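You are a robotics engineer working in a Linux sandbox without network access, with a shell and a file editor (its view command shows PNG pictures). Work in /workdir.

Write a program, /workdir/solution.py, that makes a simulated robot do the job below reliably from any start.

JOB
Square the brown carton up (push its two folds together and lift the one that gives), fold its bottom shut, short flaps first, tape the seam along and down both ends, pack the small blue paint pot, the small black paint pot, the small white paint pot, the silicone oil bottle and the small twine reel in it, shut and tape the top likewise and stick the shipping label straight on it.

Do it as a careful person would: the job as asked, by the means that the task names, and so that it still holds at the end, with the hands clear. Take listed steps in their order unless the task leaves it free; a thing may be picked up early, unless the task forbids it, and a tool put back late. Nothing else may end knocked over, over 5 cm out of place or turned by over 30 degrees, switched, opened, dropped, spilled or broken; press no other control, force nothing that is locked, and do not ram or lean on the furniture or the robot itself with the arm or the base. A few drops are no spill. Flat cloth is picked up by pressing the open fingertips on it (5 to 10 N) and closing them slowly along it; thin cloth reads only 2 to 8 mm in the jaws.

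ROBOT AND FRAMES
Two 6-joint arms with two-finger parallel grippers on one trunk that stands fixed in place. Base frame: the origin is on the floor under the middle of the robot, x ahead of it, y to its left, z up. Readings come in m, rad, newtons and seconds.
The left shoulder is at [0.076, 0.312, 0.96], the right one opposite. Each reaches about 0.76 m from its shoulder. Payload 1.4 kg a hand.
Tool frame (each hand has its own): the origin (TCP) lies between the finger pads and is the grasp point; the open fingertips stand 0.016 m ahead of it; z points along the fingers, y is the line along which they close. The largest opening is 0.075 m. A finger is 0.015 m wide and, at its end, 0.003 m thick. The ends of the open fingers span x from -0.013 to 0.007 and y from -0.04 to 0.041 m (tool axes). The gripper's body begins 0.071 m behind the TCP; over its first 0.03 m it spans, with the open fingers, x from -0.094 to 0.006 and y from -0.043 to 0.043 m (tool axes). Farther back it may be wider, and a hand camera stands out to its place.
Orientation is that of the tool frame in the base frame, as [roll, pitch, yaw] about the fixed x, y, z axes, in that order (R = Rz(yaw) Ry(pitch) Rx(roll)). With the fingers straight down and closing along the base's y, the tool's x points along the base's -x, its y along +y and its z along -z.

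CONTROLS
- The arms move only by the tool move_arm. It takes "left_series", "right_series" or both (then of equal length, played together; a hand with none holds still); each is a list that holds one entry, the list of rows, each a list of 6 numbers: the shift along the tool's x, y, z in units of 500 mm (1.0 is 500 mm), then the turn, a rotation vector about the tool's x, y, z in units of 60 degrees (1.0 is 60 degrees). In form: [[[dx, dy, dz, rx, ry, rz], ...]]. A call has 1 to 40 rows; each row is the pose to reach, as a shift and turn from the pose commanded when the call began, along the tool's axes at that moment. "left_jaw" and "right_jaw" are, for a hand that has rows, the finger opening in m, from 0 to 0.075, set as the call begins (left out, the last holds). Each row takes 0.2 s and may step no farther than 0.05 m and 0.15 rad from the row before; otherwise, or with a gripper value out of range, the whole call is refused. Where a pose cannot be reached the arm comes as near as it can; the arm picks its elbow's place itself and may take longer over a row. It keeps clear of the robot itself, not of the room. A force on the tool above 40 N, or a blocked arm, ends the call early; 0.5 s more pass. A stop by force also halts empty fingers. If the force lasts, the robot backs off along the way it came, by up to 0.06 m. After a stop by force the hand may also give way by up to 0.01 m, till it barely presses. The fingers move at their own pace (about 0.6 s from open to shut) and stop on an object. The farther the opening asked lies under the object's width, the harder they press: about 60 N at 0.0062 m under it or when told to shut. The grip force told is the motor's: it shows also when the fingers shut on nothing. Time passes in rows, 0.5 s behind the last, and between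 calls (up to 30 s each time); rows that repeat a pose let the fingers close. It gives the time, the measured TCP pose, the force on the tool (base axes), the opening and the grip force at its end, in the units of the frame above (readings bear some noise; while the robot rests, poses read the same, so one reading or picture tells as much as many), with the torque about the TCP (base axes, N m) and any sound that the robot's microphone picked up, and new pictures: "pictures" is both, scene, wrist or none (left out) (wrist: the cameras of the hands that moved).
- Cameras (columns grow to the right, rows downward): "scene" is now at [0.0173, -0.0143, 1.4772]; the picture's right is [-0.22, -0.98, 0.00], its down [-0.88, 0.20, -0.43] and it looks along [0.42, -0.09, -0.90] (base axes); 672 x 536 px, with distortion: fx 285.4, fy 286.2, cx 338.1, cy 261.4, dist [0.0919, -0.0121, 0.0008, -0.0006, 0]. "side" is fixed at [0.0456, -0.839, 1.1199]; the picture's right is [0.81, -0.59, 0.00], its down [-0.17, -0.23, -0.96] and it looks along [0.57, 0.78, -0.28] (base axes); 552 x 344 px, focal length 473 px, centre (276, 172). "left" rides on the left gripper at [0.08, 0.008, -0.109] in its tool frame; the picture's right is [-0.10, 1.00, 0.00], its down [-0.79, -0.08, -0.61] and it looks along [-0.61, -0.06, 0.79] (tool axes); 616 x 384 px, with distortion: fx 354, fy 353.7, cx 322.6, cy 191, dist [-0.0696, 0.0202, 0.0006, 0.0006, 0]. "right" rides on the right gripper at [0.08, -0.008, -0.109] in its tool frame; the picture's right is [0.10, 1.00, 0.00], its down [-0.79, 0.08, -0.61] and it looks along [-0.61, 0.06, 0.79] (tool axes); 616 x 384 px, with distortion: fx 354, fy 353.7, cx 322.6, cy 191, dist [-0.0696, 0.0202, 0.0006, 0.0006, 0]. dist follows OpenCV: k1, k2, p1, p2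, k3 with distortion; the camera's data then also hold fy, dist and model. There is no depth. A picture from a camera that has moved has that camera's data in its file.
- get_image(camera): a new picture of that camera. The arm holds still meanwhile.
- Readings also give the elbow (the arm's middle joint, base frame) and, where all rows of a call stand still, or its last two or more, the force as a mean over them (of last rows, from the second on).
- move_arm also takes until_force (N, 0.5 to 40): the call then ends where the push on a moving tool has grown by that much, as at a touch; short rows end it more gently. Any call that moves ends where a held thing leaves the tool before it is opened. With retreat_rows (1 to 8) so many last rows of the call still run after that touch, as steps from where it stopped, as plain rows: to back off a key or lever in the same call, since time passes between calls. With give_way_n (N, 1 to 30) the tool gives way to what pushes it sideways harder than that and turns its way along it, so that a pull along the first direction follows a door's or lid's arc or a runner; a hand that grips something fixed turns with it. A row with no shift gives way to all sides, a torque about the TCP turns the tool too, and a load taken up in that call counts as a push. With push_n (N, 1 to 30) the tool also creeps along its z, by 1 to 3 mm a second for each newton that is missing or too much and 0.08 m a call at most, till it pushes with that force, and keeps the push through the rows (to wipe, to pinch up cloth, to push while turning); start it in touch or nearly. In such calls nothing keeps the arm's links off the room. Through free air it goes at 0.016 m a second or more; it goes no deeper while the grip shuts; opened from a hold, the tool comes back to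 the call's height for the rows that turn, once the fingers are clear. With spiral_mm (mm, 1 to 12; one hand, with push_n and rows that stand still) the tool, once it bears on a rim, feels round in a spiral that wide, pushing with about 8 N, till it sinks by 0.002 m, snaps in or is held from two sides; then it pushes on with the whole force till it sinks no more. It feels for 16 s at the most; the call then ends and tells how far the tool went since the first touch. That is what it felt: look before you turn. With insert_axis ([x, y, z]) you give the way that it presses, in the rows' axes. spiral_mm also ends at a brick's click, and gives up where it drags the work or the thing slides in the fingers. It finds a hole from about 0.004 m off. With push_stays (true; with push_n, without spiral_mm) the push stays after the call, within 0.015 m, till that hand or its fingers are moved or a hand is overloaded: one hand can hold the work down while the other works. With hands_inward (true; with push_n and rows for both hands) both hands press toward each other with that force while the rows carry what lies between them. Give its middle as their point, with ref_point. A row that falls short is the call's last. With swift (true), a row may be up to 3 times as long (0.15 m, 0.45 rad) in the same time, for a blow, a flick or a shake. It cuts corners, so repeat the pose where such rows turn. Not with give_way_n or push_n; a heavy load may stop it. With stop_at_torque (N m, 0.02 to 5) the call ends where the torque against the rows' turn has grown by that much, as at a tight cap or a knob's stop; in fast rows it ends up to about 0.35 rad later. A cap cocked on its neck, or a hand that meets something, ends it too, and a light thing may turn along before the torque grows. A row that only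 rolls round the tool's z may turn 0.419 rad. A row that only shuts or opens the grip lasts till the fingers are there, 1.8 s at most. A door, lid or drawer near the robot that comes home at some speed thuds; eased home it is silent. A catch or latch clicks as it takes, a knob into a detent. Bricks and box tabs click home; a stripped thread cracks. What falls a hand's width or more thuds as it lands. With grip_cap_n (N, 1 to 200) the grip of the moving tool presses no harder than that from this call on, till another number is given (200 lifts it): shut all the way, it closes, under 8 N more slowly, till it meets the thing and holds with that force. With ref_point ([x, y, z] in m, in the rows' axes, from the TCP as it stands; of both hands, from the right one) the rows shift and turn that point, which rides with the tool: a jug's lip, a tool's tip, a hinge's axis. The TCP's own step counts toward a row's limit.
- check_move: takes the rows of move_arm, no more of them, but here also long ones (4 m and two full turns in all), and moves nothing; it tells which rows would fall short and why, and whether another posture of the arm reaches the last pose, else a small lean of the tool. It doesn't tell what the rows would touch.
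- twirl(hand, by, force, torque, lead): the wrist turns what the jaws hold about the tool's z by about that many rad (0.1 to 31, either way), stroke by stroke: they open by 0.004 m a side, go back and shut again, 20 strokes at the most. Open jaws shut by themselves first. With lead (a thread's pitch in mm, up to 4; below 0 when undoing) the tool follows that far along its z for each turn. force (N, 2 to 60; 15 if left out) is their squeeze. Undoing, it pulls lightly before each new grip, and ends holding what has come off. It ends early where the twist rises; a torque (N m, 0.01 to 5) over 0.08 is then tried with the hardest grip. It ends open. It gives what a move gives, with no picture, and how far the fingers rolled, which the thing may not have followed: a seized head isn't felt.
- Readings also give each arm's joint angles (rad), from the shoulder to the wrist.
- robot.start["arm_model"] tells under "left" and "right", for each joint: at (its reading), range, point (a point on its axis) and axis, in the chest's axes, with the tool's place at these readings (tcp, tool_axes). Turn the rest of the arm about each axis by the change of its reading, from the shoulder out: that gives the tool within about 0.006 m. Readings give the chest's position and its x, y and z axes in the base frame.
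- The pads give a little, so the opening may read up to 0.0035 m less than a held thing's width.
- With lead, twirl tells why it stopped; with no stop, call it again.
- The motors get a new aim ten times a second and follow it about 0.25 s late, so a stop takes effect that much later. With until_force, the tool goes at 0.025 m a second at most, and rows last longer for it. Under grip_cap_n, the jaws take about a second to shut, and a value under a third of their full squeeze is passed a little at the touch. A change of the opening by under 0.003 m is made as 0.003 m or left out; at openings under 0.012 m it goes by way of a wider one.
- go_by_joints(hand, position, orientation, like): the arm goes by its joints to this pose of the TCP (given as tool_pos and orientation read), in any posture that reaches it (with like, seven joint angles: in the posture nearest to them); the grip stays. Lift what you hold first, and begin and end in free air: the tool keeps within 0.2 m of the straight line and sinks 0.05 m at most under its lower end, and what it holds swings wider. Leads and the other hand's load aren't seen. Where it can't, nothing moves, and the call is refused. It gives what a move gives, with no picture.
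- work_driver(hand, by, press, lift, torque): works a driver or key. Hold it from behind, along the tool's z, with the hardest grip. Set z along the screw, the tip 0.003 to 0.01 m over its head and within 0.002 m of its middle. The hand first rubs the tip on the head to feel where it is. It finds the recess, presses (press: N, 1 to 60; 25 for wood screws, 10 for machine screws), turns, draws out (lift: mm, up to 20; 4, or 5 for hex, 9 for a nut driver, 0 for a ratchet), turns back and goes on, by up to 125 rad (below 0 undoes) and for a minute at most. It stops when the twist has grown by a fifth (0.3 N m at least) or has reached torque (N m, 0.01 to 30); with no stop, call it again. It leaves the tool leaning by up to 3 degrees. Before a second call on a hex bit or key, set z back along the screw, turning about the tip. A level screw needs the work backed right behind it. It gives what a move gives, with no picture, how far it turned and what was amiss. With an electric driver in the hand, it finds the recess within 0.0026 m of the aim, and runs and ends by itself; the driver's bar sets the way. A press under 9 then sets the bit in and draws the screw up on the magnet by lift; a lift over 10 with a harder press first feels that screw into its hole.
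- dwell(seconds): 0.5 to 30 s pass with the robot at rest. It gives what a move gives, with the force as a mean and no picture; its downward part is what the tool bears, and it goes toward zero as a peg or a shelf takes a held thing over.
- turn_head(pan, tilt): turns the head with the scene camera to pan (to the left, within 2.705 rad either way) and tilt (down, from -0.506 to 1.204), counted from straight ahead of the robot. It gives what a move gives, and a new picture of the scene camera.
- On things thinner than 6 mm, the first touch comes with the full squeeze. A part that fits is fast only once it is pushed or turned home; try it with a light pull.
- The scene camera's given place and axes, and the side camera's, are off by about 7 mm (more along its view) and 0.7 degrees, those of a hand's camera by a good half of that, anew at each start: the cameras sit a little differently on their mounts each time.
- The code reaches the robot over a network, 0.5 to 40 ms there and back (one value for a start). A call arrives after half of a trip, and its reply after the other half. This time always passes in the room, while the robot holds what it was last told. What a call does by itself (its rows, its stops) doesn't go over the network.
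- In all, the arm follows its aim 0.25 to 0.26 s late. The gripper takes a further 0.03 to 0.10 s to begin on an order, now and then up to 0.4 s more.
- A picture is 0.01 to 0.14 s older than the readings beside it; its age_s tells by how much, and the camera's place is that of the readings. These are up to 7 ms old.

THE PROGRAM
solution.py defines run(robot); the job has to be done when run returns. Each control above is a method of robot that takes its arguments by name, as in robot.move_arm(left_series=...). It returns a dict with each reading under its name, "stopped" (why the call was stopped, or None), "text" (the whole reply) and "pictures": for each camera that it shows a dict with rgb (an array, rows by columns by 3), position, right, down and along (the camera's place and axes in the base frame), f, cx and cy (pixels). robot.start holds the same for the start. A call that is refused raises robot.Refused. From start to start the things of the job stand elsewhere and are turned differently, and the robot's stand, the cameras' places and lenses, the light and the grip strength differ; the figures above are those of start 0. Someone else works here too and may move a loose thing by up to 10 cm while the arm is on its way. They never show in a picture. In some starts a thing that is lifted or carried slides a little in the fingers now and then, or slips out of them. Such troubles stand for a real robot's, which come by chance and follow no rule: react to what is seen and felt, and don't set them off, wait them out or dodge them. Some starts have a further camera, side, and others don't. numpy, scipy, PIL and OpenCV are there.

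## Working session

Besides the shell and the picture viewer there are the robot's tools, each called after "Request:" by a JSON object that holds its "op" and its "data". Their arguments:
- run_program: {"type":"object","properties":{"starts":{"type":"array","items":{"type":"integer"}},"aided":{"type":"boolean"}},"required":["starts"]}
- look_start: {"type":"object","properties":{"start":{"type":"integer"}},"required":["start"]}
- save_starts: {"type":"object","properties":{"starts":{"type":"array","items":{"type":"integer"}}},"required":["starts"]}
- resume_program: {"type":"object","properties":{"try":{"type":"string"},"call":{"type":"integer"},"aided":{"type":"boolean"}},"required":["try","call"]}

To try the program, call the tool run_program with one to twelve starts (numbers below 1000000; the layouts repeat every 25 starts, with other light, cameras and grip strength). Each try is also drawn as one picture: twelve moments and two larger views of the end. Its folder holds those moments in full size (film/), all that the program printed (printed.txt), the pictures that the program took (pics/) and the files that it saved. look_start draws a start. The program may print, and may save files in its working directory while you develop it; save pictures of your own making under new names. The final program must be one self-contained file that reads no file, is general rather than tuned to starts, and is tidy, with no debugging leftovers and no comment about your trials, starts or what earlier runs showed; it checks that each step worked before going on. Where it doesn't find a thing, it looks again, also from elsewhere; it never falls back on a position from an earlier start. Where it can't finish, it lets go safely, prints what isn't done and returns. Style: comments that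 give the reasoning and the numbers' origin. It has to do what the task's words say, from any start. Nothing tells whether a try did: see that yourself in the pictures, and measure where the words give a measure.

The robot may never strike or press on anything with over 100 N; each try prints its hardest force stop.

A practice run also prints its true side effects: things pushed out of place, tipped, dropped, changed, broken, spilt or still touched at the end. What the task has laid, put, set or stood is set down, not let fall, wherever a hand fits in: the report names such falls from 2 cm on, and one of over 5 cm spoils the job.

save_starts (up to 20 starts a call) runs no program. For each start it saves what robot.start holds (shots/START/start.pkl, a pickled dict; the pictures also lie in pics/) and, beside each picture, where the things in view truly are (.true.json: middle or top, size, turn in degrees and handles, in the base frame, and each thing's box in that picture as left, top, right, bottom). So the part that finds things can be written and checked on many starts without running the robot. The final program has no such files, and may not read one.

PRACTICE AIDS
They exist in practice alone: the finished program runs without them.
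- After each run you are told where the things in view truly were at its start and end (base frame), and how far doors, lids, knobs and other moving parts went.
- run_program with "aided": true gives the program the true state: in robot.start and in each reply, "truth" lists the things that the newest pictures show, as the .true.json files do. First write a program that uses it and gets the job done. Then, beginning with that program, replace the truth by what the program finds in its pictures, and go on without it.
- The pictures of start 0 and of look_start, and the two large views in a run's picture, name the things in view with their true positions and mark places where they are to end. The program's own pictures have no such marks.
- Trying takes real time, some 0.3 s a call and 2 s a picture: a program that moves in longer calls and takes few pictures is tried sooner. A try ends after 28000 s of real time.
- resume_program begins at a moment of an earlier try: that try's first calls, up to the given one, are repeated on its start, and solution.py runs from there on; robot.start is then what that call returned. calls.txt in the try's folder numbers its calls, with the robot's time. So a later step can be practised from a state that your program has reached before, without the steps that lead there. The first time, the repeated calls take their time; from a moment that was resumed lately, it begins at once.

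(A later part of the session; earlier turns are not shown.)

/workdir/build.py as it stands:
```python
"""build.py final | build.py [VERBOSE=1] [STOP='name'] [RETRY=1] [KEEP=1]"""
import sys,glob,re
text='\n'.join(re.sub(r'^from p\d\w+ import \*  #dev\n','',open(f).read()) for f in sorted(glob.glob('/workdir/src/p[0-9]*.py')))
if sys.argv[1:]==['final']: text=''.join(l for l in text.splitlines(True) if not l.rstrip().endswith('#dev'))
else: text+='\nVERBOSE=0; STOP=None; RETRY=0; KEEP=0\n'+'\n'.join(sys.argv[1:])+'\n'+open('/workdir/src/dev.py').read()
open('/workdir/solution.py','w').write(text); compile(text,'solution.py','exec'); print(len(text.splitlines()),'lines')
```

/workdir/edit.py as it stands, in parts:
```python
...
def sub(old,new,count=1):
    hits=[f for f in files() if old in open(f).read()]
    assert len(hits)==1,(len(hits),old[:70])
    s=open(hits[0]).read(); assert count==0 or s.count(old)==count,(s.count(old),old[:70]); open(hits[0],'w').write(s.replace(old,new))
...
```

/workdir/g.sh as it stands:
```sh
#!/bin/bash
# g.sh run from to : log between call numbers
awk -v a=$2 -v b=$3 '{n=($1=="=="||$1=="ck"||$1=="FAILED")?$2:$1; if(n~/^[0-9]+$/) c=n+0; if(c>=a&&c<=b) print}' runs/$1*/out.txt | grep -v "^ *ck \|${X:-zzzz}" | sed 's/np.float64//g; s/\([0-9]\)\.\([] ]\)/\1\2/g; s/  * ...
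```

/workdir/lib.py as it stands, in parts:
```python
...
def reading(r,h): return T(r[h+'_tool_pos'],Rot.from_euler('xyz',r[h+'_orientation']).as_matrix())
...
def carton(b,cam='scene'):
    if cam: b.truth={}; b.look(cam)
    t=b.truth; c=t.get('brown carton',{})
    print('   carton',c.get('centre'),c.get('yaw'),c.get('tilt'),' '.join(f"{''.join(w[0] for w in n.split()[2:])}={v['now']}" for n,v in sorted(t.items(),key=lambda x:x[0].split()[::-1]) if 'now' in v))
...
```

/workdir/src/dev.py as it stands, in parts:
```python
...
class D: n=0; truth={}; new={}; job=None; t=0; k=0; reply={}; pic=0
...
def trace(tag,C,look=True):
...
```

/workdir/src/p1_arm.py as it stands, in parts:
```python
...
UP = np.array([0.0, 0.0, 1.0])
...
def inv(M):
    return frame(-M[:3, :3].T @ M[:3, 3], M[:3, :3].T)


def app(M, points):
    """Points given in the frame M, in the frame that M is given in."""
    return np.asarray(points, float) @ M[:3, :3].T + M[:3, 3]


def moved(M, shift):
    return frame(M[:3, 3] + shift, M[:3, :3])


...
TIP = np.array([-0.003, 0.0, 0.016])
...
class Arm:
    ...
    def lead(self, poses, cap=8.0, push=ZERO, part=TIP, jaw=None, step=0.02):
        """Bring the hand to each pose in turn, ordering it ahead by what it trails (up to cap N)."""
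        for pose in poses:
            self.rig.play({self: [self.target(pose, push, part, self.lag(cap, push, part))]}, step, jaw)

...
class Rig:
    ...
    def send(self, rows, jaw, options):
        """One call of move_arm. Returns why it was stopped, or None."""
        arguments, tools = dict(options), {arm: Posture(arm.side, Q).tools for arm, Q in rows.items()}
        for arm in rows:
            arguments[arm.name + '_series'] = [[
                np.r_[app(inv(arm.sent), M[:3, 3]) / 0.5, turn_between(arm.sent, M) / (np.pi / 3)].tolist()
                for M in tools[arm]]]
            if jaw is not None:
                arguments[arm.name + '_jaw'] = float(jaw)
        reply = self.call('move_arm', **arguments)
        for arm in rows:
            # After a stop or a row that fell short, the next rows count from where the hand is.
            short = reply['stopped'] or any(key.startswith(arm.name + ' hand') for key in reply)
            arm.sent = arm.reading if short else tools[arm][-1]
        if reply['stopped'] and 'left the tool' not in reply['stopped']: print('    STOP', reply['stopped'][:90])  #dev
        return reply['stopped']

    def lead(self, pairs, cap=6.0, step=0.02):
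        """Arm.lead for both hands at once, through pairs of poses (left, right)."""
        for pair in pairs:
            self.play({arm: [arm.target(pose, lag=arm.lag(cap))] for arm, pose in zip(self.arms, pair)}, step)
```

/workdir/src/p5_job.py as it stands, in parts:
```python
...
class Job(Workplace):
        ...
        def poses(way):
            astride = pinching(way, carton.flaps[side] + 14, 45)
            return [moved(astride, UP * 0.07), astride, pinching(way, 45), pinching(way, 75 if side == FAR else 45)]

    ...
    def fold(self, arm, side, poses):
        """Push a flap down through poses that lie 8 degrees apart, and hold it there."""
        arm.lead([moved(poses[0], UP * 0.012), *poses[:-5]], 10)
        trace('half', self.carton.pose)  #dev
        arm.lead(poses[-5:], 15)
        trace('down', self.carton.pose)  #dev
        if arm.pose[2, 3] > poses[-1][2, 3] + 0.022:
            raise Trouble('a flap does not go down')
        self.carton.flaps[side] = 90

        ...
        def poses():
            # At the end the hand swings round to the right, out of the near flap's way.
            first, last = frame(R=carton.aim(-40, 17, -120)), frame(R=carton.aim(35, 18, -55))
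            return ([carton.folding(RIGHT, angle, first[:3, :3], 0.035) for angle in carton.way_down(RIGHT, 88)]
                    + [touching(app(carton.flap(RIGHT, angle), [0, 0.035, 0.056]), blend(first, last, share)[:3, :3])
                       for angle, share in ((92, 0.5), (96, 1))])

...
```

```bash
cd /workdir; cat src/p3_things.py
```

```text
from p2_picture import *  #dev

# ---------------------------------------------------------------------------------------------
# The things of the job, by their measured sizes
# ---------------------------------------------------------------------------------------------

RING = np.c_[np.cos(np.arange(16) * np.pi / 8), np.sin(np.arange(16) * np.pi / 8), np.zeros(16)]


def drum(radius, low, high, middle=ZERO):
    return np.r_[RING * radius + UP * low, RING * radius + UP * high] + middle


def cuboid(xs, ys, zs):
    return np.array(list(itertools.product(xs, ys, zs)))


def rigid(parts):
    """The model of a rigid thing: its parts at a given pose."""
    return lambda M: [(app(M, points), colour) for points, colour in parts]


# The carton, between the mid-planes of its walls. Its frame has y along the seam and z toward the
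# end that is up; its sides are named as the robot sees them while it stands.
HALF_WIDTH, HALF_LENGTH, WALL, FLAP, CARD = 0.0775, 0.105, 0.101, 0.078, 0.0035
NEAR, LEFT, FAR, RIGHT = range(4)
OPEN, SHUT = np.zeros(4), np.full(4, 90.0)


def carton_wall(side, square):
    """A frame in the middle of a wall, x outward; square is the angle between the walls."""
    across = Rz(square - 90) @ [HALF_WIDTH, 0, 0]
    middle = (-across, [0, HALF_LENGTH, 0], across, [0, -HALF_LENGTH, 0])[side]
    return frame(middle, Rz(180 - 90 * side + side % 2 * (square - 90)))


def carton_plates(middle, square, upper=OPEN, lower=OPEN):
    """For each side its wall, its upper flap and its lower flap."""
    plates = []
    for side in range(4):
        wall, width = middle @ carton_wall(side, square), 2 * (HALF_LENGTH, HALF_WIDTH)[side % 2]
        plates.append(Box(wall, [CARD, width, WALL]))
        for end, angle in ((1, upper[side]), (-1, lower[side])):
            # The short flaps are hinged one card's thickness deeper, so that they lie underneath.
            crease = frame(UP * end * (WALL / 2 - CARD * (side % 2)), Ry(-end * angle))
            plates.append(Box(wall @ crease @ frame(UP * end * FLAP / 2), [CARD, width - 0.005, FLAP]))
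    return plates


def lying_plates(M, square, far_flaps=OPEN):
    """The carton on its long wall, whose middle is at M; y points along that wall to the left fold."""
    across = Rz(square - 90) @ [HALF_WIDTH, 0, 0]
    return carton_plates(M @ frame(UP * CARD / 2, Ry(-90)) @ frame(across), square, OPEN, far_flaps)


def card(plates):
    return [(plate.corners(), 'card') for plate in plates]


def flat_carton(M):
    return card(lying_plates(M, 2))


# The tape gun lies on its side. Its frame is in the middle of the handle, x toward the head.
GUN_HEIGHT, GUN_WEIGHT, GUN_MIDDLE = 0.029, 3.7, np.array([0.115, 0.012, 0])
ROLL, ROLLER, ROLLER_RADIUS = np.array([0.13, 0.027, 0]), np.array([0.234, -0.032, 0]), 0.012
GUN_BALLS = np.array([(-0.04, 0, 0, 0.025), (0, 0, 0, 0.025), (0.04, 0, 0, 0.025), (*ROLL, 0.058),
                      (0.17, 0, 0, 0.035), (0.225, -0.025, 0, 0.032)])
gun = rigid([(cuboid((-0.06, 0.07), (-0.011, 0.011), (-0.0135, 0.0135)), 'red'),
             (np.r_[drum(0.012, -0.026, 0.026, ROLLER), drum(0.012, -0.026, 0.026, [0.18, 0, 0])], None),
             (drum(0.053, -0.0245, 0.0245, ROLL), 'tape'), (drum(0.0355, 0.023, 0.024, ROLL), 'red')])

# The label lies on its feeder. Their frame is in the label's middle, x away from its free end.
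LABEL_HEIGHT, LABEL = 0.075, cuboid((-0.057, 0.057), (-0.038, 0.038), (0, 0.0001))
FEEDER = cuboid((-0.028, 0.084), (-0.06, 0.06), (-LABEL_HEIGHT, -0.001))
label = rigid([(LABEL, 'white')])
feeder = rigid([(FEEDER, 'black'), (LABEL, 'white')])


class Item:
    """A thing to be packed, with its frame under its foot.

    It is taken by its top, with the TCP at the height grip; held is its width there.
    """

    def __init__(self, name, height, width, grip, held, parts):
        self.name, self.height, self.width, self.model = name, height, width, rigid(parts)
        self.grip, self.held = grip, held


def paint_pot(colour):
    # The paper label on the lower half may face any way.
    return Item(f'{colour} paint pot', 0.06, 0.044, 0.06, 0.037, [
        (drum(0.022, 0, 0.032), None), (drum(0.0215, 0.032, 0.038), colour), (drum(0.0187, 0.047, 0.0595), colour)])


MAT = 0.006
ITEMS = [paint_pot('blue'), paint_pot('black'), paint_pot('white'),
         Item('oil bottle', 0.074, 0.032, 0.077, 0.018,
              [(drum(0.016, 0, 0.04), None), (np.r_[drum(0.0155, 0.04, 0.05), drum(0.008, 0.05, 0.06)], 'yellow'),
               (drum(0.0092, 0.062, 0.074), 'white')]),
         Item('twine reel', 0.052, 0.044, 0.048, 0.043,
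              [(drum(0.0195, 0.003, 0.05), 'red'), (drum(0.022, 0.05, 0.052), 'buff')])]


# ---------------------------------------------------------------------------------------------
# Looking
# ---------------------------------------------------------------------------------------------

class Sighting:
    """Where a thing was seen, its further measures, and how far to trust that."""

    def __init__(self, pictures, pose, shape, doubt, share, score):
        self.pictures, self.pose, self.shape = pictures, pose, shape
        self.doubt, self.share, self.score = doubt, share, score

    @property
    def sure(self):
        """Most of the outline is there, the colours fill it, and its place is known to 4 mm."""
        return bool(self.share > 0.55 and self.score > 0.35 and self.doubt[:2].max() < 0.004)

    @property
    def clear(self):
        """No second look is needed. A model with free measures can be bent to fit a wrong place."""
        return self.sure and (self.share > 0.75 or not len(self.shape))


def measure(pictures, model, guess, shape=(), slack=()):
    """Fits model(pose, *shape) near a guess: the pose shifts and turns on the bench."""
    def placed(x):
        return frame(guess[:3, 3] + [x[0], x[1], 0], Rz(x[2]) @ guess[:3, :3])

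    def parts(x):
        return model(placed(x), *(shape + x[3:]))

    x, doubt, share = fit(pictures, parts, [0.01, 0.01, 8, *slack], (0.016, 0.01, 0.006, 0.004))
    score = max(picture.best_shift(parts(x), ZERO[None])[1] for picture in pictures)
    return Sighting(pictures, placed(x), shape + x[3:], doubt, share, score)


def search(picture, model, middle, reach, turns=(0,), shape=(), slack=()):
    """The best sighting within reach (along x, y) of a pose, at about one of these turns from it."""
    # A thing looks much the same within 8 cm, so one drawing serves a tile of twice that.
    tiles = [np.linspace(-r, r, 2 * int(np.ceil(r / 0.08)) + 1) for r in reach]
    shifts = np.array(list(itertools.product(*[np.arange(0, 2 * (t[1] - t[0]), 0.003) - (t[1] - t[0])
                                               for t in tiles], [0])))
    found = []
    for x, y, by in itertools.product(tiles[0][1::2], tiles[1][1::2], turns):
        seed = frame(middle[:3, 3] + [x, y, 0], Rz(by) @ middle[:3, :3])
        shift, score = picture.best_shift(model(seed, *shape), shifts)
        found.append((score, moved(seed, shift)))
    found.sort(key=lambda pair: -pair[0])
    return max((measure([picture], model, pose, shape, slack) for _, pose in found[:3]),
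               key=lambda seen: seen.score + 0.5 * seen.share)


def bench_edge(picture):
    """The x at which the bench begins; its edge runs along y."""
    xs, ys = np.arange(0.14, 0.5, 0.003), np.arange(-0.72, 0.3, 0.01)
    pixels = picture.project(cuboid(xs, ys, [TABLE]))
    seen = (picture.at(picture.hidden, pixels) == 0).reshape(len(xs), -1)
    wood = picture.at(picture.layer('bench'), pixels).reshape(len(xs), -1)
    rise = (wood[4:] - wood[:-4]) * seen[4:] * seen[:-4]
    return xs[2 + np.convolve(rise.sum(1), np.ones(3), 'same').argmax()]


def ground(picture, x, y):
    """A level frame on the mat or the bench at x, y, and the share of a disc there that shows it."""
    pixels = picture.project(np.r_[RING[::2] * 0.015, RING * 0.03] + [x, y, TABLE + MAT / 2])
    seen = picture.at(picture.hidden, pixels) == 0
    mat, bench = ((picture.at(picture.layer(colour), pixels) * seen).mean() for colour in ('mat', 'bench'))
    return frame([x, y, TABLE + MAT * (mat > bench)]), max(mat, bench)


# Pan and tilt from which the head sees the whole bench, and two others to look again from.
HEAD, OTHER_HEADS = (-0.35, 1.0), ((0.15, 0.95), (-0.8, 1.0))
BALL = np.r_[RING, RING[:, [2, 0, 1]], RING[:, [1, 2, 0]]]


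class Eye:
    """The cameras. Its pictures come with corrected poses and with the arms marked as hidden."""

    def __init__(self, rig):
        self.rig, self.head, self.bench = rig, None, {}
        self.errors = {name: np.zeros(6) for name in ('scene', 'left', 'right')}
        self.mounts = {arm.name: inv(arm.reading) @ Picture(rig.robot.start['pictures'][arm.name]).told
                       for arm in rig.arms}

    def hand_cameras(self, arm, angles):
        return arm.posture(angles).tools @ self.mounts[arm.name] @ twist(self.errors[arm.name])

    def take(self, camera):
        picture = Picture(self.rig.call('get_image', camera=camera)['pictures'][camera])
        picture.pose = picture.told @ twist(self.errors[camera])
        for arm in self.rig.arms:
            if arm.name == camera:
                picture.pose = self.hand_cameras(arm, arm.angles)[0]
                # The hand is dark, so the dark pixels near its drawing are taken for it too.
                hand = [finger_points(arm.opening, 1), finger_points(arm.opening, -1),
                        HAND_BODY[HAND_BODY[:, 2] > -0.09]]
                drawn = picture.draw([app(arm.pose, part) for part in hand])
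                dark = (cv2.dilate(drawn, np.ones((31, 31))) > 0) & (picture.tones[..., 2] < 4.45)
                picture.hidden |= cv2.dilate(drawn | dark, np.ones((7, 7))) > 0
        for arm in self.rig.arms:
            if arm.name != camera:
                balls = arm.balls(loaded=False)
                balls = balls[app(inv(picture.pose), balls[:, :3])[:, 2] > balls[:, 3] + 0.02]
                picture.hide([ball[:3] + (ball[3] + 0.005) * BALL for ball in balls])
        picture.bench = self.bench[camera] if camera in self.bench else bench_tones([picture])
        return picture

    def scene(self, head=HEAD):
        if head != self.head:
            self.rig.call('turn_head', pan=head[0], tilt=head[1])
            self.head = head
        return self.take('scene')

    def viewpoints(self, arm, points, boxes, count=7):
        """Postures, as unlike as can be, from which the hand's camera sees most of the points."""
        # The ranges keep the hand over the bench and the joints off their stops.
        Q = np.random.default_rng(0).uniform([-1.3, -0.4, 0.6, -1.4, 0.3, -1.9],
                                             [1.5, 1.2, 2.6, 1.4, 2.8, 1.9], (200000, 6))
        cameras = self.hand_cameras(arm, Q)
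        seen = (points - cameras[:, None, :3, 3]) @ cameras[:, :3, :3]
        u, v = np.moveaxis(seen[..., :2] / seen[..., 2:].clip(0.01), 2, 0)
        # The shut fingers fill a wedge at the bottom of the picture.
        share = ((abs(u) < 0.8) & (v > -0.48) & (v < np.minimum(0.35, abs(u) - 0.1))).mean(1)
        # From 33 degrees up, the camera looks over the things that stand beside the points.
        away = np.linalg.norm(seen.mean(1), axis=1)
        good = (share > 0.8) & (away < 0.58) & (cameras[:, 2, 3] - TABLE > 0.55 * away)
        Q = Q[good][arm.room(Q[good], boxes) > 0.04]
        self.candidates = len(Q)  #dev
        if len(Q) < count:
            raise Trouble(f'the {arm.name} camera cannot be brought over the carton')
        chosen = [Q[np.linalg.norm(Q - Q.mean(0), axis=1).argmax()]]
        while len(chosen) < count:
            chosen.append(Q[cdist(Q, chosen).min(1).argmax()])
        return sorted(chosen, key=lambda q: q[0])

    def calibrate(self, flat, scenes, views):
        """Finds the joints' and cameras' errors from pictures of the flat carton, whose size is known.

        views holds (arm, angles, picture). Returns where the carton lies.
        """
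        names = list(self.errors)
        for name in names:
            own = scenes if name == 'scene' else [picture for arm, _, picture in views if arm.name == name]
            self.bench[name] = bench_tones(own, app(flat, np.r_[RING * 0.03, RING * 0.06] + [0, -HALF_WIDTH, 0]))
            for picture in own:
                picture.bench, picture.layers = self.bench[name], {}

        def cameras(x):
            self.errors = dict(zip(names, x[3:21].reshape(3, 6)))
            self.rig.left.zero, self.rig.right.zero = x[21:].reshape(2, 6)
            return ([picture.told @ twist(self.errors['scene']) for picture in scenes]
                    + [self.hand_cameras(arm, angles)[0] for arm, angles, _ in views])

        def placed(x):
            return flat @ frame([x[0], x[1], 0], Rz(x[2]))

        # The cameras' errors are as the robot's description gives them; its 2 to 6 degrees at the
        # hand are shared among the joints, most at the wrist.
        spread = np.r_[0.02, 0.02, 2, 0.007, 0.007, 0.012, [0.012] * 3, 2 * ([0.003] * 3 + [0.006] * 3),
                       2 * [0.02, 0.02, 0.02, 0.035, 0.045, 0.05]]
        x, _, share = fit(scenes + [picture for _, _, picture in views], lambda x: flat_carton(placed(x)),
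                          spread, (0.06, 0.04, 0.025, 0.015, 0.008, 0.004), cameras)
        print('  calibration', round(share, 2), (x[3:6] * 1000).round(), np.degrees(x[21:]).round(1))  #dev
        if share < 0.6:
            self.bench = {}
            cameras(0 * x)
            raise Trouble('the pictures of the flat carton do not agree')
        return placed(x)
```

```bash
cd /workdir; ls runs/096_start1 | grep -v "^o0\|^ck\|^see" | head; sed -n 355,385p runs/096_start1/calls.txt | cut -c1-260; ./g.sh 096_start1 190 260 | head -50
```

```text
calls.txt
film
film.png
out.txt
pics
printed.txt
solution.py
355 522.4 s move_arm
356 524.5 s move_arm
357 525.5 s move_arm
358 526.5 s move_arm
359 527.8 s move_arm
360 528.7 s move_arm
361 530.5 s move_arm
362 531.8 s move_arm
363 532.8 s move_arm
364 533.9 s move_arm
365 535.0 s move_arm
366 536.0 s move_arm
367 537.3 s move_arm
368 538.1 s move_arm
369 539.5 s move_arm
370 540.3 s move_arm
371 541.6 s move_arm
372 542.4 s move_arm
373 543.4 s move_arm
374 544.5 s move_arm
375 552.2 s move_arm
376 553.3 s move_arm
377 554.2 s move_arm
378 557.2 s move_arm
379 558.8 s move_arm
380 560.9 s move_arm
381 565.2 s move_arm
382 570.8 s move_arm
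383 570.8 s get_image
384 572.8 s get_image
385 576.0 s move_arm
 192 pinched 3.3 r [-35 -105 139] o12 F[1 -0 4]
 195 out r [-39 -104 269] o60 F[-1 0 -1]
 197 C [0.446 -0.21] 0 [88 -0 97 -7 95] 0.99 0.92 0.9 e fb=-1 rb=96
 198 C [0.445 -0.211] 0 [88 0 97 -7 95] 0.99 0.92 0.9 e fb=-1 rb=96
 way 2 (50, 90, -0.08) [0.199 0.151]
 199 C [0.445 -0.211] 0 [88 0 97 -7 95] 0.99 0.92 0.9 e fb=-1 rb=96
 201 C [0.445 -0.21] 0 [88 0 97 -7 95] 0.98 0.92 0.8 e [-12 -1] bb=-7 fb=-1 lb=94 rb=96 lw=88
 206 bent 3.8 r [39 -67 235] o5 F[0 0 7]
 207 C [0.448 -0.204] -2 [88 0 97 45 95] 0.94 0.90 0.8 e [-12 -1] bb=40 fb=-1 lb=94 rb=96 lw=88
 219 half l [-42 50 197] o0 F[-3 1 7] r [39 -75 225] o5 F[2 1 4]
 DEV 224 left 102mm 16deg [-0 0.11 0.04 0.08 0.18 -0.03] 1 
 224 down l [-30 38 197] o0 F[-6 5 14] r [45 -80 221] o6 F[4 -0 4]
 231 far r [32 -74 188] o4 F[0 -0 10]
 236 left r [12 -71 291] o32 F[0 -1 1]
 238 C [0.472 -0.205] -9 [89 48 97 44 95] 0.99 0.95 0.8 e fb=29 rb=96
== 238 t357 (326s) tape the first half of the bottom seam
 239 C [0.473 -0.206] -9 [88 47 97 44 95] 0.99 0.95 0.7 e fb=29 rb=96
 240 C [0.473 -0.205] -9 [88 45 98 44 95] 0.99 0.95 0.7 e fb=29 rb=96
 243 C [0.473 -0.205] -9 [88 45 98 44 95] 0.99 0.95 0.7 e [-10 -1] bb=45 fb=29 lb=94 rb=96 lw=88
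 246 wrung l [21 114 149] o0 F[4 4 0] r [17 -113 152] o0 F[-1 -5 0]
 250 C [0.468 -0.22] 2 [88 42 98 43 95] 1.00 0.94 0.6 e fb=29 rb=96
 251 C [0.468 -0.22] 2 [88 39 98 43 95] 1.00 0.95 0.6 e fb=29 rb=96
 253 C [0.468 -0.22] 2 [88 38 98 43 95] 0.98 0.89 0.8 e [-10 -2] bb=45 fb=29 lb=94 rb=96 lw=88
```

```bash
cd /workdir; cat edit.py; cat src/p2_picture.py | sed -n 1,234p
```

```text
"""helpers for editing the sources"""
import re,glob
def files(): return sorted(glob.glob('/workdir/src/*.py'))
def sub(old,new,count=1):
    hits=[f for f in files() if old in open(f).read()]
    assert len(hits)==1,(len(hits),old[:70])
    s=open(hits[0]).read(); assert count==0 or s.count(old)==count,(s.count(old),old[:70]); open(hits[0],'w').write(s.replace(old,new))
def put(name,text,cls=None,after=None):
    """replace def name (or insert after def `after`); empty text deletes"""
    hits=[]
    for f in files():
        if f.endswith('dev.py'): continue
        s=open(f).read(); a=s.find(f'class {cls}') if cls else 0
        if a<0: continue
        ind='    ' if (text.startswith(' ') or cls or not text) else ''
        m=re.compile(rf'^(?:{ind}@\w+\n)?{ind}def {after or name}\(',re.M).search(s,a)
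        if m:
            e=re.compile(rf'\n\n+(?= {{0,{len(ind)}}}[^ \n])|\n*\Z').search(s,m.end()); hits.append((f,s,m.start(),e))
    assert len(hits)==1,(name,len(hits))
    f,s,a,e=hits[0]; text=text.strip('\n'); gap='\n\n' if text.startswith(' ') else '\n\n\n'
    if after: s=s[:e.start()]+gap+text+s[e.start():]
    elif text: s=s[:a]+text+s[e.start():]
    else: s=s[:a]+s[e.end():]
    open(f,'w').write(s)
from p1_arm import *  #dev

# ---------------------------------------------------------------------------------------------
# Pictures
#
# A thing is modelled as a list of parts, each the corners of a convex solid and a colour; later
# parts cover earlier ones, and a part whose colour is None may look anyhow.
# It is found by sliding its drawing over the picture, and measured by
# fitting the drawing's outlines to the colour edges.
# ---------------------------------------------------------------------------------------------

# Colours are told by (log red/green, log green/blue, log brightness), less the bench's values in
# the same camera. That takes out the camera's colour cast and the light; shade only changes the last.
CARD_TINT = np.array([0.09, 0.115])


def ramp(value, none, full):
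    return ((value - none) / (full - none)).clip(0, 1).astype(np.float32)


def card_share(rg, gb, light):
    brown = (rg * CARD_TINT[0] + gb * CARD_TINT[1]) / (CARD_TINT @ CARD_TINT)
    aside = (rg * CARD_TINT[1] - gb * CARD_TINT[0]) / (CARD_TINT @ CARD_TINT)
    return ramp(brown, 0.19, 0.81) * ramp(np.abs(aside) / (0.25 + 0.2 * np.abs(brown)), 2, 1)


def band(value, low, high, soft):
    return ramp(value, low - soft, low) * ramp(value, high + soft, high)


# Typical tones: red (0.9, 0), tape (0.3, 0.55), yellow (0.1, 1.1), blue (-0.4, -0.9), white and
# black (-0.1, -0.2), the mat (-0.22, -0.3). Each ramp lies halfway to the colours next to it.
COLOURS = {
    'card': card_share,
    'bench': lambda rg, gb, light: band(rg, -0.025, 0.05, 0.03) * band(gb, -0.04, 0.07, 0.04),
    'buff': lambda rg, gb, light: band(rg, -0.03, 0.15, 0.15) * band(gb, 0.03, 0.2, 0.2),
    'red': lambda rg, gb, light: ramp(rg, 0.3, 0.65) * ramp(gb, 0.45, 0.2),
    'tape': lambda rg, gb, light: band(rg, 0.18, 0.45, 0.12) * ramp(gb, 0.17, 0.4),
    'yellow': lambda rg, gb, light: ramp(rg, 0.45, 0.3) * ramp(gb, 0.2, 0.7),
    'blue': lambda rg, gb, light: ramp(gb, -0.4, -0.68),
    'mat': lambda rg, gb, light: band(rg, -0.36, -0.17, 0.07) * band(gb, -0.45, -0.2, 0.12) * ramp(light, -0.1, -0.4),
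    'white': lambda rg, gb, light: (band(rg, -0.14, -0.03, 0.07) * ramp(gb, -0.05, -0.13)
                                    * ramp(light, -0.55, 0.0)),
    'black': lambda rg, gb, light: (band(rg, -0.17, 0.0, 0.08) * band(gb, -0.35, -0.08, 0.15)
                                    * ramp(light, -0.6, -1.1)),
}


class Picture:
    """A picture without distortion, with its camera's pose and what is hidden in it."""

    def __init__(self, shot):
        self.focal = np.array([shot['f'], shot.get('fy', shot['f'])])
        self.centre = np.array([shot['cx'], shot['cy']])
        self.told = self.pose = frame(shot['position'], axes(shot['along'], shot['right']))
        rgb = np.asarray(shot['rgb'], np.uint8)
        self.shape = rows, columns = rgb.shape[:2]
        lens = np.r_[np.c_[np.diag(self.focal), self.centre], [UP]]
        u, v = cv2.initUndistortRectifyMap(lens, np.array(shot.get('dist', [0] * 5), float), None, lens,
                                           (columns, rows), cv2.CV_32FC1)
        rgb = cv2.remap(rgb, u, v, cv2.INTER_CUBIC, borderMode=cv2.BORDER_REPLICATE)
        self.rgb = rgb  #dev
        self.hidden = (u < 2) | (v < 2) | (u > columns - 3) | (v > rows - 3)
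        self.hidden[[0, -1]] = self.hidden[:, [0, -1]] = True
        logs = np.log(cv2.GaussianBlur(rgb.astype(np.float32), (0, 0), 0.6) + 4)
        self.tones = np.dstack([logs[..., :2] - logs[..., 1:], logs.mean(2)])
        self.bench, self.layers = ZERO, {}

    def layer(self, colour):
        """For each pixel how much of it has this colour, from 0 to 1."""
        if colour not in self.layers:
            self.layers[colour] = COLOURS[colour](*np.moveaxis(self.tones - self.bench, 2, 0))
        return self.layers[colour]

    def project(self, points, pose=None):
        seen = app(inv(self.pose if pose is None else pose), points)
        return self.centre + self.focal * seen[..., :2] / seen[..., 2:].clip(0.01)

    def scale(self, parts):
        """Pixels to the metre at the parts."""
        middle = np.concatenate([points for points, _ in parts]).mean(0)
        return self.focal[0] / np.linalg.norm(middle - self.pose[:3, 3])

    @staticmethod
    def at(image, pixels):
        """The image's values at these (column, row) places, interpolated."""
        return map_coordinates(image, [pixels[..., 1], pixels[..., 0]], float, order=1, mode='nearest')

    def draw(self, solids):
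        """For each pixel the number of the last solid that covers it, counted from 1."""
        canvas = np.zeros(self.shape, np.uint8)
        for number, points in enumerate(solids, 1):
            hull = cv2.convexHull((self.project(points).clip(-4000, 4000) * 16).astype(np.int32))
            cv2.fillConvexPoly(canvas, hull, number, shift=4)
        return canvas

    def masks(self, parts):
        """For each colour the pixels in which the parts show it, and the pixels that tell nothing."""
        canvas = self.draw([points for points, _ in parts])
        colours = ['background'] + [colour for _, colour in parts]
        masks = {colour: np.array([c == colour for c in colours])[canvas] for colour in colours[1:]}
        return masks, masks.pop(None, np.zeros(self.shape, bool))

    def hide(self, solids):
        self.hidden |= self.draw(solids) > 0

    def tones_at(self, points):
        """The tones at those of the points that are in view and well lit."""
        pixels = self.project(points)
        pixels = pixels[self.at(self.hidden, pixels) == 0].round().astype(int)
        tones = self.tones[pixels[:, 1], pixels[:, 0]]
        return tones[tones[:, 2] > 4.3]

    def best_shift(self, parts, shifts):
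        """Of these shifts of the parts, the one that covers most of their colours, and its score.

        A rim round the parts counts against them where their colours go on beyond the outline.
        """
        masks, unknown = self.masks(parts)
        masks = {colour: mask.astype(np.uint8) for colour, mask in masks.items() if mask.any()}
        if not masks:
            return shifts[0], 0.0
        rims = {colour: (cv2.dilate(mask, np.ones((11, 11))) - mask) * ~unknown for colour, mask in masks.items()}
        x, y, width, height = cv2.boundingRect(sum(masks.values()) + sum(rims.values()))
        middle = np.concatenate([points for points, _ in parts]).mean(0)
        places = self.project(middle + shifts) - self.project(middle) + [x + width // 2, y + height // 2]
        scores = np.zeros(len(shifts))
        for colour, mask in masks.items():
            kernel = (mask / mask.sum() - 0.7 * rims[colour] / (rims[colour].sum() + 1))[y:y + height, x:x + width]
            seen = np.where(self.hidden, np.float32(0.25), self.layer(colour))
            scores += self.at(cv2.filter2D(seen, -1, kernel, borderType=cv2.BORDER_CONSTANT), places)
        return shifts[scores.argmax()], scores.max() / len(masks)

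    def edges(self, parts, reach):
        """Pairs points on the parts' outlines with the colour edges within reach (m) of them.

        Returns the points as weights on the parts' corners, the outline's normals, the edges'
        pixels, and how many points were in view.
        """
        corners = np.concatenate([points for points, _ in parts])
        pixels, (masks, unknown) = self.project(corners), self.masks(parts)
        hidden = self.hidden | unknown
        reach = int(np.clip(reach * self.scale(parts), 3, 50))
        width = max(2, reach // 4)
        offsets = np.arange(-reach - width, reach + width + 1)
        found, in_view, first = [(np.zeros((0, len(corners))), np.zeros((0, 2)), np.zeros((0, 2)))], 0, 0
        drawn = {colour: cv2.GaussianBlur(mask.astype(np.float32), (0, 0), 1) for colour, mask in masks.items()}
        for points, colour in parts:
            hull = cv2.convexHull(pixels[first:first + len(points)].astype(np.float32), returnPoints=False)
            begin, end = first + hull[:, 0], first + np.roll(hull[:, 0], -1)
            first += len(points)
            if colour is None:
                continue
            # One point to about 6 mm of outline.
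            counts = np.ceil(np.linalg.norm(corners[end] - corners[begin], axis=1) / 0.006).astype(int)
            along = np.concatenate([(np.arange(n) + 0.5) / n for n in counts])[:, None]
            begin, end = np.repeat(begin, counts), np.repeat(end, counts)
            weights = np.eye(len(corners))[begin] * (1 - along) + np.eye(len(corners))[end] * along
            spots, normals = self.project(weights @ corners), (pixels[end] - pixels[begin])[:, ::-1] * [1, -1]
            normals /= np.linalg.norm(normals, axis=1, keepdims=True) + 1e-9
            inside, on, outside = (self.at(drawn[colour], spots + k * normals) for k in (-2, 0, 2))
            free = (inside - outside > 0.6) & (on < 0.85) & (self.at(hidden, spots + 3 * normals) == 0)
            free &= self.at(hidden, spots - 2 * normals) == 0
            if not free.any():
                continue
            weights, spots, normals = weights[free], spots[free], normals[free]
            in_view += len(spots)
            lines = spots[:, None] + normals[:, None] * offsets[:, None]
            step = np.array([[1.0] * width + [0.0] + [-1.0] * width]) / width
            drop = cv2.filter2D(self.at(self.layer(colour), lines), -1, step)
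            drop *= cv2.filter2D(self.at(self.hidden, lines), -1, np.ones_like(step)) < 0.5
            # Of two edges the nearer one is preferred; a parabola gives the place between pixels.
            drop = (drop * (1 - 0.3 * (offsets / reach) ** 2))[:, width:-width]
            peak = drop.argmax(1).clip(1, 2 * reach - 1)
            before, top, after = (drop[np.arange(len(peak)), peak + k] for k in (-1, 0, 1))
            good = (top > 0.4) & (np.minimum(before, after) > 0) & (np.maximum(before, after) <= top)
            shift = peak - reach + 0.5 * (before - after) / np.minimum(before - 2 * top + after, -1e-6)
            found.append((weights[good], normals[good], (spots + normals * shift[:, None])[good]))
        return [np.concatenate(column) for column in zip(*found)] + [in_view]


def fit(pictures, model, spread, reaches, cameras=None):
    """Fits model(x), a list of parts, to the pictures, with x held near 0 by its spread.

    With cameras(x) the pictures' poses are fitted too. Returns x, its standard deviations, and
    the share of the visible outline that has an edge within 2 pixels or 2 mm.
    """
    spread = np.asarray(spread, float)
    x = np.zeros(len(spread))

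    def poses(x):
        return cameras(x) if cameras else [picture.pose for picture in pictures]

    def errors(x):
        corners = np.concatenate([points for points, _ in model(x)])
        return np.concatenate([((picture.project(weights @ corners, pose) - pixels) * normals).sum(1)
                               for picture, pose, (weights, normals, pixels, _)
                               in zip(pictures, poses(x), edges)])

    for reach in reaches:
        edges = [picture.edges(model(x), reach) for picture in pictures]
        # Errors beyond about a fifth of the reach (500 pixels to the metre) count less and less.
        tolerance = max(100 * reach, 0.8)
        for _ in range(3):
            error = errors(x)
            slopes = np.array([(errors(x + d) - error) * 1e3 for d in np.diag(spread * 1e-3)]).T
            weighted = slopes.T * 0.25 / tolerance ** 2 / (1 + (error / tolerance) ** 2) ** 2
            doubt = np.linalg.inv(weighted @ slopes + np.eye(len(x)))
            x = x - spread * (doubt @ (weighted @ error + x / spread))
        for picture, pose in zip(pictures, poses(x)):
            picture.pose = pose
    near = max(2, 0.002 * min(picture.scale(model(x)) for picture in pictures))
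    in_view = sum(found[3] for found in edges)
    return x, spread * np.sqrt(np.diag(doubt)), (np.abs(errors(x)) < near).sum() / max(in_view, 8)


def bench_tones(pictures, on_card=None):
    """The bench's tones in one camera's pictures.

    They lie a known step from the carton's, which are read at the points on_card. Without such
    points they are the commonest tones that have that brown beside them.
    """
    places = np.mgrid[0.38:0.7:0.006, -0.7:0.4:0.006].reshape(2, -1).T
    tones = np.concatenate([picture.tones_at(np.c_[places, np.full(len(places), TABLE)]) for picture in pictures])
    if on_card is None:
        bins = np.arange(-0.15, 0.6, 0.005)
        count = cv2.GaussianBlur(np.histogram2d(tones[:, 0], tones[:, 1], [bins, bins])[0], (0, 0), 2.5)
        i, j = (CARD_TINT / 0.005).round().astype(int)
        both = count[:-i, :-j] + np.minimum(count[i:, j:], 2 * count[:-i, :-j])
        tint = bins[list(np.unravel_index(both.argmax(), both.shape))] + 0.0025
    else:
        tint = np.median(np.concatenate([picture.tones_at(on_card) for picture in pictures]), axis=0)[:2] - CARD_TINT
    near = np.linalg.norm(tones[:, :2] - tint, axis=1) < 0.04
    return np.median(tones[near], axis=0) if near.any() else ZERO
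```

```bash
cd /workdir; ./g.sh 096_start1 340 400 | head -40; head -c 600 runs/096_start1/printed.txt; ls runs/096_start1/film
```

```text
 343 held [-0 -2 -1] [-0.1 0.1 -0.6] 0.73 roller moved [-1 -4 1] ('e', array([1., -1., -6]), array([-4., -3., -5]))
(1 -5 -124 -64) (1 -3 -125 -61) (1 -1 -125 -60) (1 1 -124 -49) (1 2 -124 -39) (1 3 -124 -27) (1 4 -124 -18) (1 4 -124 -12) (1 4 -123 -8) (0 1 -121 -6) (0 5 -127 14) (0 0 -118 23) (0 2 -110 31) (0 0 -1
(-1 -3 -107 10) (-1 -1 -110 10) (-1 -1 -112 11) (-1 0 -113 11) Could not tape the first half of the bottom seam: the roller has lost the carton.
FAILED 366 ['tape_half:1839', 'run:1460', 'move:1430']
 383 UNSURE carton [0.426 -0.221] 19 [87 90 90 90 89] 0.06 0.33 5.9 e 
 383 C [0.453 -0.15] 36 [88 90 90 90 90] 0.96 0.88 0.8 e 
 384 C [0.453 -0.15] 36 [88 90 90 91 89] 0.96 0.88 0.8 e 
 387 C [0.451 -0.142] 35 [88 90 90 91 89] 0.98 0.86 0.7 e [-11 -1] bb=45 fb=30 lb=94 rb=96 lw=88
 390 wrung l [50 109 165] o0 F[1 6 0] r [-51 -91 107] o0 F[-0 -5 0]
 394 UNSURE carton [0.457 -0.22] 0 [90 90 90 90 89] 0.42 0.71 1.6 e fb=30 rb=96
 394 C [0.44 -0.211] -17 [88 90 90 90 87] 0.96 0.94 0.6 e fb=30 rb=96
 395 C [0.44 -0.211] -17 [88 90 90 88 86] 0.96 0.94 0.6 e fb=30 rb=96
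 398 C [0.44 -0.211] -17 [88 90 90 88 86] 0.96 0.94 0.6 e [-10 -2] bb=45 fb=30 lb=94 rb=96 lw=88
00_0s.png
01_154s.png
02_302s.png
03_395s.png
04_488s.png
05_580s.png
06_628s.png
07_663s.png
08_690s.png
09_718s.png
10_731s.png
11_745s.png
```

```bash
cd /workdir; ls runs/096_start1/ck*; cat > /tmp/e.py <<'EOF'
from edit import *
sub("""        if reply['stopped'] and 'left the tool' not in reply['stopped']: print('    STOP', reply['stopped'][:90])  #dev
""","""        if reply['stopped']: print('    STOP' if 'left the tool' not in reply['stopped'] else '    lost', D.n, [a.name for a in rows], reply['stopped'][:90], [((a.sent[:3, 3] - a.reading[:3, 3]) * 1000).round() for a in self.arms])  #dev
""")
sub("""        arm.lead([moved(poses[0], UP * 0.012), *poses[:-5]], 10)
        trace('half', self.carton.pose)  #dev
        arm.lead(poses[-5:], 15)
        trace('down', self.carton.pose)  #dev
""","""        for k, pose in enumerate([moved(poses[0], UP * 0.012), *poses]):
            arm.lead([pose], 10 if k < len(poses) - 4 else 15)
            trace(f'fold {(app(inv(self.carton.pose) @ pose, TIP) * 1000).round()}', self.carton.pose)  #dev
""")
EOF
python /tmp/e.py 2>&1 || PYTHONPATH=. python /tmp/e.py; python build.py VERBOSE=2 "STOP='tape the first half of the bottom seam'"
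```

```text
runs/096_start1/ck0037.pkl
runs/096_start1/ck0056.pkl
runs/096_start1/ck0089.pkl
runs/096_start1/ck0106.pkl
runs/096_start1/ck0152.pkl
runs/096_start1/ck0197.pkl
runs/096_start1/ck0238.pkl
runs/096_start1/ck0315.pkl
runs/096_start1/ck0382.pkl
runs/096_start1/ck0442.pkl
2343 lines
```

Request:
{"op": "resume_program", "data": {"try": "096_start1", "call": 197, "aided": true}}

```text
start 1: the program ran to its end; ended at 359 s after 61 calls; force stops 0; side effects: none; picture: runs/097_start1/film.png
truly, at the start (base frame, m): brown carton middle [0.472, -0.127, 0.742], turned -75.0 degrees; small blue paint pot middle [0.417, 0.078, 0.776], turned 94.0 degrees; brown carton inside top [0.429, -0.139, 0.821], turned -75.0 degrees; small black paint pot middle [0.401, 0.154, 0.776], turned 102.0 degrees; small white paint pot middle [0.385, 0.231, 0.776], turned 110.0 degrees; silicone oil bottle middle [0.488, 0.127, 0.783], turned 102.0 degrees; small twine reel middle [0.47, 0.215, 0.772], turned -78.0 degrees; shipping label middle [0.646, 0.106, 0.815], turned -100.0 degrees; brown carton left bottom flap middle [0.382, -0.123, 0.748], turned to 0.0 degrees (shut 90.0, open 0.0); brown carton front bottom flap middle [0.385, -0.151, 0.742], turned to 0.0 degrees (shut 90.0, open 0.0); brown carton left wall middle [0.465, -0.101, 0.748], turned to 2.0 degrees (shut 90.0, open 0.0); brown carton back bottom flap middle [0.425, -0.3, 0.751], turned to 0.0 degrees (shut 90.0, open 0.0); brown carton right bottom flap middle [0.436, -0.326, 0.744], turned to -0.0 degrees (shut 90.0, open 0.0); brown carton left top flap middle [0.549, -0.079, 0.748], turned to 0.0 degrees (shut 90.0, open 0.0); brown carton back wall middle [0.512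, -0.277, 0.751], turned to 178.0 degrees (shut 90.0, open 0.0); brown carton front top flap middle [0.559, -0.104, 0.742], turned to 0.0 degrees (shut 90.0, open 0.0)
truly, at the end (base frame, m): brown carton middle [0.4, -0.188, 0.869], turned -99.0 degrees; small blue paint pot middle [0.417, 0.078, 0.776], turned 94.0 degrees; brown carton inside top [0.478, -0.2, 0.914], turned -99.0 degrees; small black paint pot middle [0.401, 0.154, 0.776], turned 102.0 degrees; small white paint pot middle [0.385, 0.231, 0.776], turned 110.0 degrees; silicone oil bottle middle [0.488, 0.127, 0.783], turned 102.0 degrees; small twine reel middle [0.47, 0.215, 0.772], turned -78.0 degrees; shipping label middle [0.646, 0.106, 0.815], turned -100.0 degrees; red tape gun middle [0.363, -0.71, 0.769], turned 0.0 degrees
truly, parts that move: brown carton left bottom flap turns from 90 (shut) to 0 (open) degrees: 0 at the start, 0 to 169.5 on the way, 94.2 at the end; brown carton front bottom flap turns from 90 (shut) to 0 (open) degrees: 0 at the start, -6 to 87.7 on the way, 40.7 at the end; brown carton left wall turns from 90 (shut) to 0 (open) degrees: 2 at the start, 2 to 108.5 on the way, 87.5 at the end; brown carton back bottom flap turns from 90 (shut) to 0 (open) degrees: 0 at the start, -24.3 to 81.5 on the way, 45.6 at the end; brown carton right bottom flap turns from 90 (shut) to 0 (open) degrees: -0 at the start, -0 to 168.4 on the way, 95.9 at the end; brown carton left top flap turns from 90 (shut) to 0 (open) degrees: 0 at the start, 0 to 0 on the way, -0 at the end; brown carton back wall turns from 90 (shut) to 0 (open) degrees: 178 at the start, 45 to 178 on the way, 92.5 at the end; brown carton front top flap turns from 90 (shut) to 0 (open) degrees: 0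 at the start, -2.1 to 1.7 on the way, -2.1 at the end
```

```bash
cd /workdir; ./g.sh 097 197 300 | sed 's/lb=9. *//; s/rb=9. *//; s/lw=8. *//; s/ t[0-9.]*$//' | cut -c1-150
```

```text
== 197 t302 (0s) fold the bottom flaps
 198 C [0.445 -0.21] 0 [88 0 97 -7 95] 0.99 0.92 0.9 e fb=-1 
 way 2 (50, 90, -0.08) [0.201 0.151]
 199 C [0.445 -0.211] 0 [88 0 97 -7 95] 0.99 0.92 0.9 e fb=-1 
 201 C [0.445 -0.21] 0 [88 0 97 -7 95] 0.98 0.92 0.8 e [-12 -1] bb=-7 fb=-1 
 207 bent 6.0 r [39 -67 236] o5 F[-1 -1 8] bb=38 fb=-1 c[0.38 -0.196 0.869]
 208 C [0.447 -0.204] -2 [88 0 97 45 95] 0.78 0.88 0.8 e [-12 -1] bb=39 fb=-1 
 211 fold [-115 45 257] l [-114 43 265] o0 F[-0 0 0] r [39 -73 235] o5 F[-1 -0 8] bb=39 fb=-1 c[0.38 -0.196 0.869]
 213 fold [-115 45 245] l [-118 45 244] o0 F[-1 2 0] r [39 -73 235] o5 F[-2 1 7] bb=39 fb=-1 c[0.38 -0.196 0.869]
 215 fold [-105 45 246] l [-109 42 243] o0 F[-0 0 -0] r [39 -73 234] o5 F[-0 0 8] bb=39 c[0.38 -0.196 0.869]
 217 fold [-94 45 245] l [-95 43 246] o0 F[-2 1 -1] r [39 -73 234] o5 F[-0 1 6] bb=40 fb=2 c[0.381 -0.194 0.869]
 219 fold [-83 45 243] l [-86 43 247] o0 F[-2 3 1] r [39 -73 233] o5 F[-0 0 5] bb=41 fb=4 c[0.385 -0.194 0.869]
 221 fold [-73 45 239] l [-75 42 247] o0 F[-4 3 1] r [39 -74 231] o5 F[0 1 5] bb=43 fb=7 c[0.389 -0.194 0.869]
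 223 fold [-63 45 234] l [-69 41 247] o0 F[-4 1 3] r [39 -74 230] o5 F[1 1 5] bb=44 fb=11 c[0.39 -0.194 0.869]
 225 fold [-54 45 227] l [-54 39 245] o0 F[-4 2 5] r [39 -74 229] o4 F[1 0 5] bb=45 fb=21 c[0.391 -0.194 0.869]
 227 fold [-47 45 220] l [-39 38 238] o0 F[-1 -2 6] r [39 -74 229] o4 F[-0 1 5] bb=45 fb=33 c[0.391 -0.194 0.869]
 229 fold [-40 45 211] l [-37 48 202] o0 F[-3 1 7] r [40 -75 226] o5 F[2 2 4] bb=48 fb=53 c[0.395 -0.194 0.869]
 231 fold [-36 45 204] l [-38 48 200] o0 F[-4 2 7] r [40 -75 226] o4 F[2 1 5] bb=48 fb=54 c[0.395 -0.194 0.869]
 233 fold [-33 45 197] l [-38 48 199] o0 F[-4 4 8] r [40 -75 226] o5 F[2 1 4] bb=48 fb=56 c[0.395 -0.194 0.869]
 235 fold [-31 45 189] l [-34 44 199] o0 F[-5 4 9] r [41 -76 224] o5 F[3 2 4] bb=49 fb=56 ft=-2 lw=91 c[0.399 -0.198 0.869]
 237 fold [-30 45 181] l [-30 40 197] o0 F[-4 4 12] r [42 -77 224] o6 F[2 2 5] bb=50 fb=65 ft=-2 lw=92 c[0.4 -0.201 0.869]
 239 fold [-30 45 177] l [-27 39 189] o0 F[-3 3 11] r [42 -77 223] o6 F[2 1 5] bb=50 fb=86 ft=-2 lw=92 c[0.4 -0.201 0.869]
 DEV 240 left 101mm 17deg [-0 0.09 0.05 0.11 0.18 -0.03] 1 
 241 fold [-30 45 177] l [-27 38 189] o0 F[-2 1 12] r [42 -77 223] o6 F[2 1 5] bb=50 fb=88 ft=-2 lw=92 c[0.4 -0.201 0.869]
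 lost 246 ['right'] stopped in row 3 (right hand): the held thing left the tool; the commanded pose is now the [array([-7., -4., 3]), array([0., 0., 0
 lost 247 ['right'] stopped in row 3 (right hand): the held thing left the tool; the commanded pose is now the [array([-8., -4., 3]), array([0., 0., 0
 250 far r [34 -76 189] o4 F[1 -1 9] bb=82 fb=45 bt=2 c[0.406 -0.192 0.869]
 256 left r [15 -71 291] o30 F[0 0 -0] bb=46 fb=41 c[0.4 -0.188 0.869]
 258 C [0.467 -0.204] -9 [88 48 97 44 95] 0.99 0.95 0.7 e 
== 258 t359 (64s) tape the first half of the bottom seam
```

```bash
cd /workdir; cat > solution.py <<'EOF'
import numpy as np
def run(robot):
    def show(t,r): print(t,r['stopped'],np.round(r['left_tool_pos'],3),np.round(r['left_ft_force']),np.round(r['right_tool_pos'],3),np.round(r['right_ft_force']))
    def down(d,n): return [[[0,0,d*(i+1)/n/0.5,0,0,0] for i in range(n)]]
    show('r',robot.move_arm(right_series=down(0.27,14),right_jaw=0))
    show('l',robot.move_arm(left_series=[[[-0.2*(i+1)/6,0,0.36*(i+1)/6,0,0,0] for i in range(6)]],left_jaw=0))
    r=robot.move_arm(left_series=down(0.09,10),until_force=4); show('ls',r); print(r['text'][:500])
    show('d',robot.dwell(seconds=1))
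    show('r0',robot.move_arm(right_series=down(0.0,3)))
EOF
```

```text
(no output)
```

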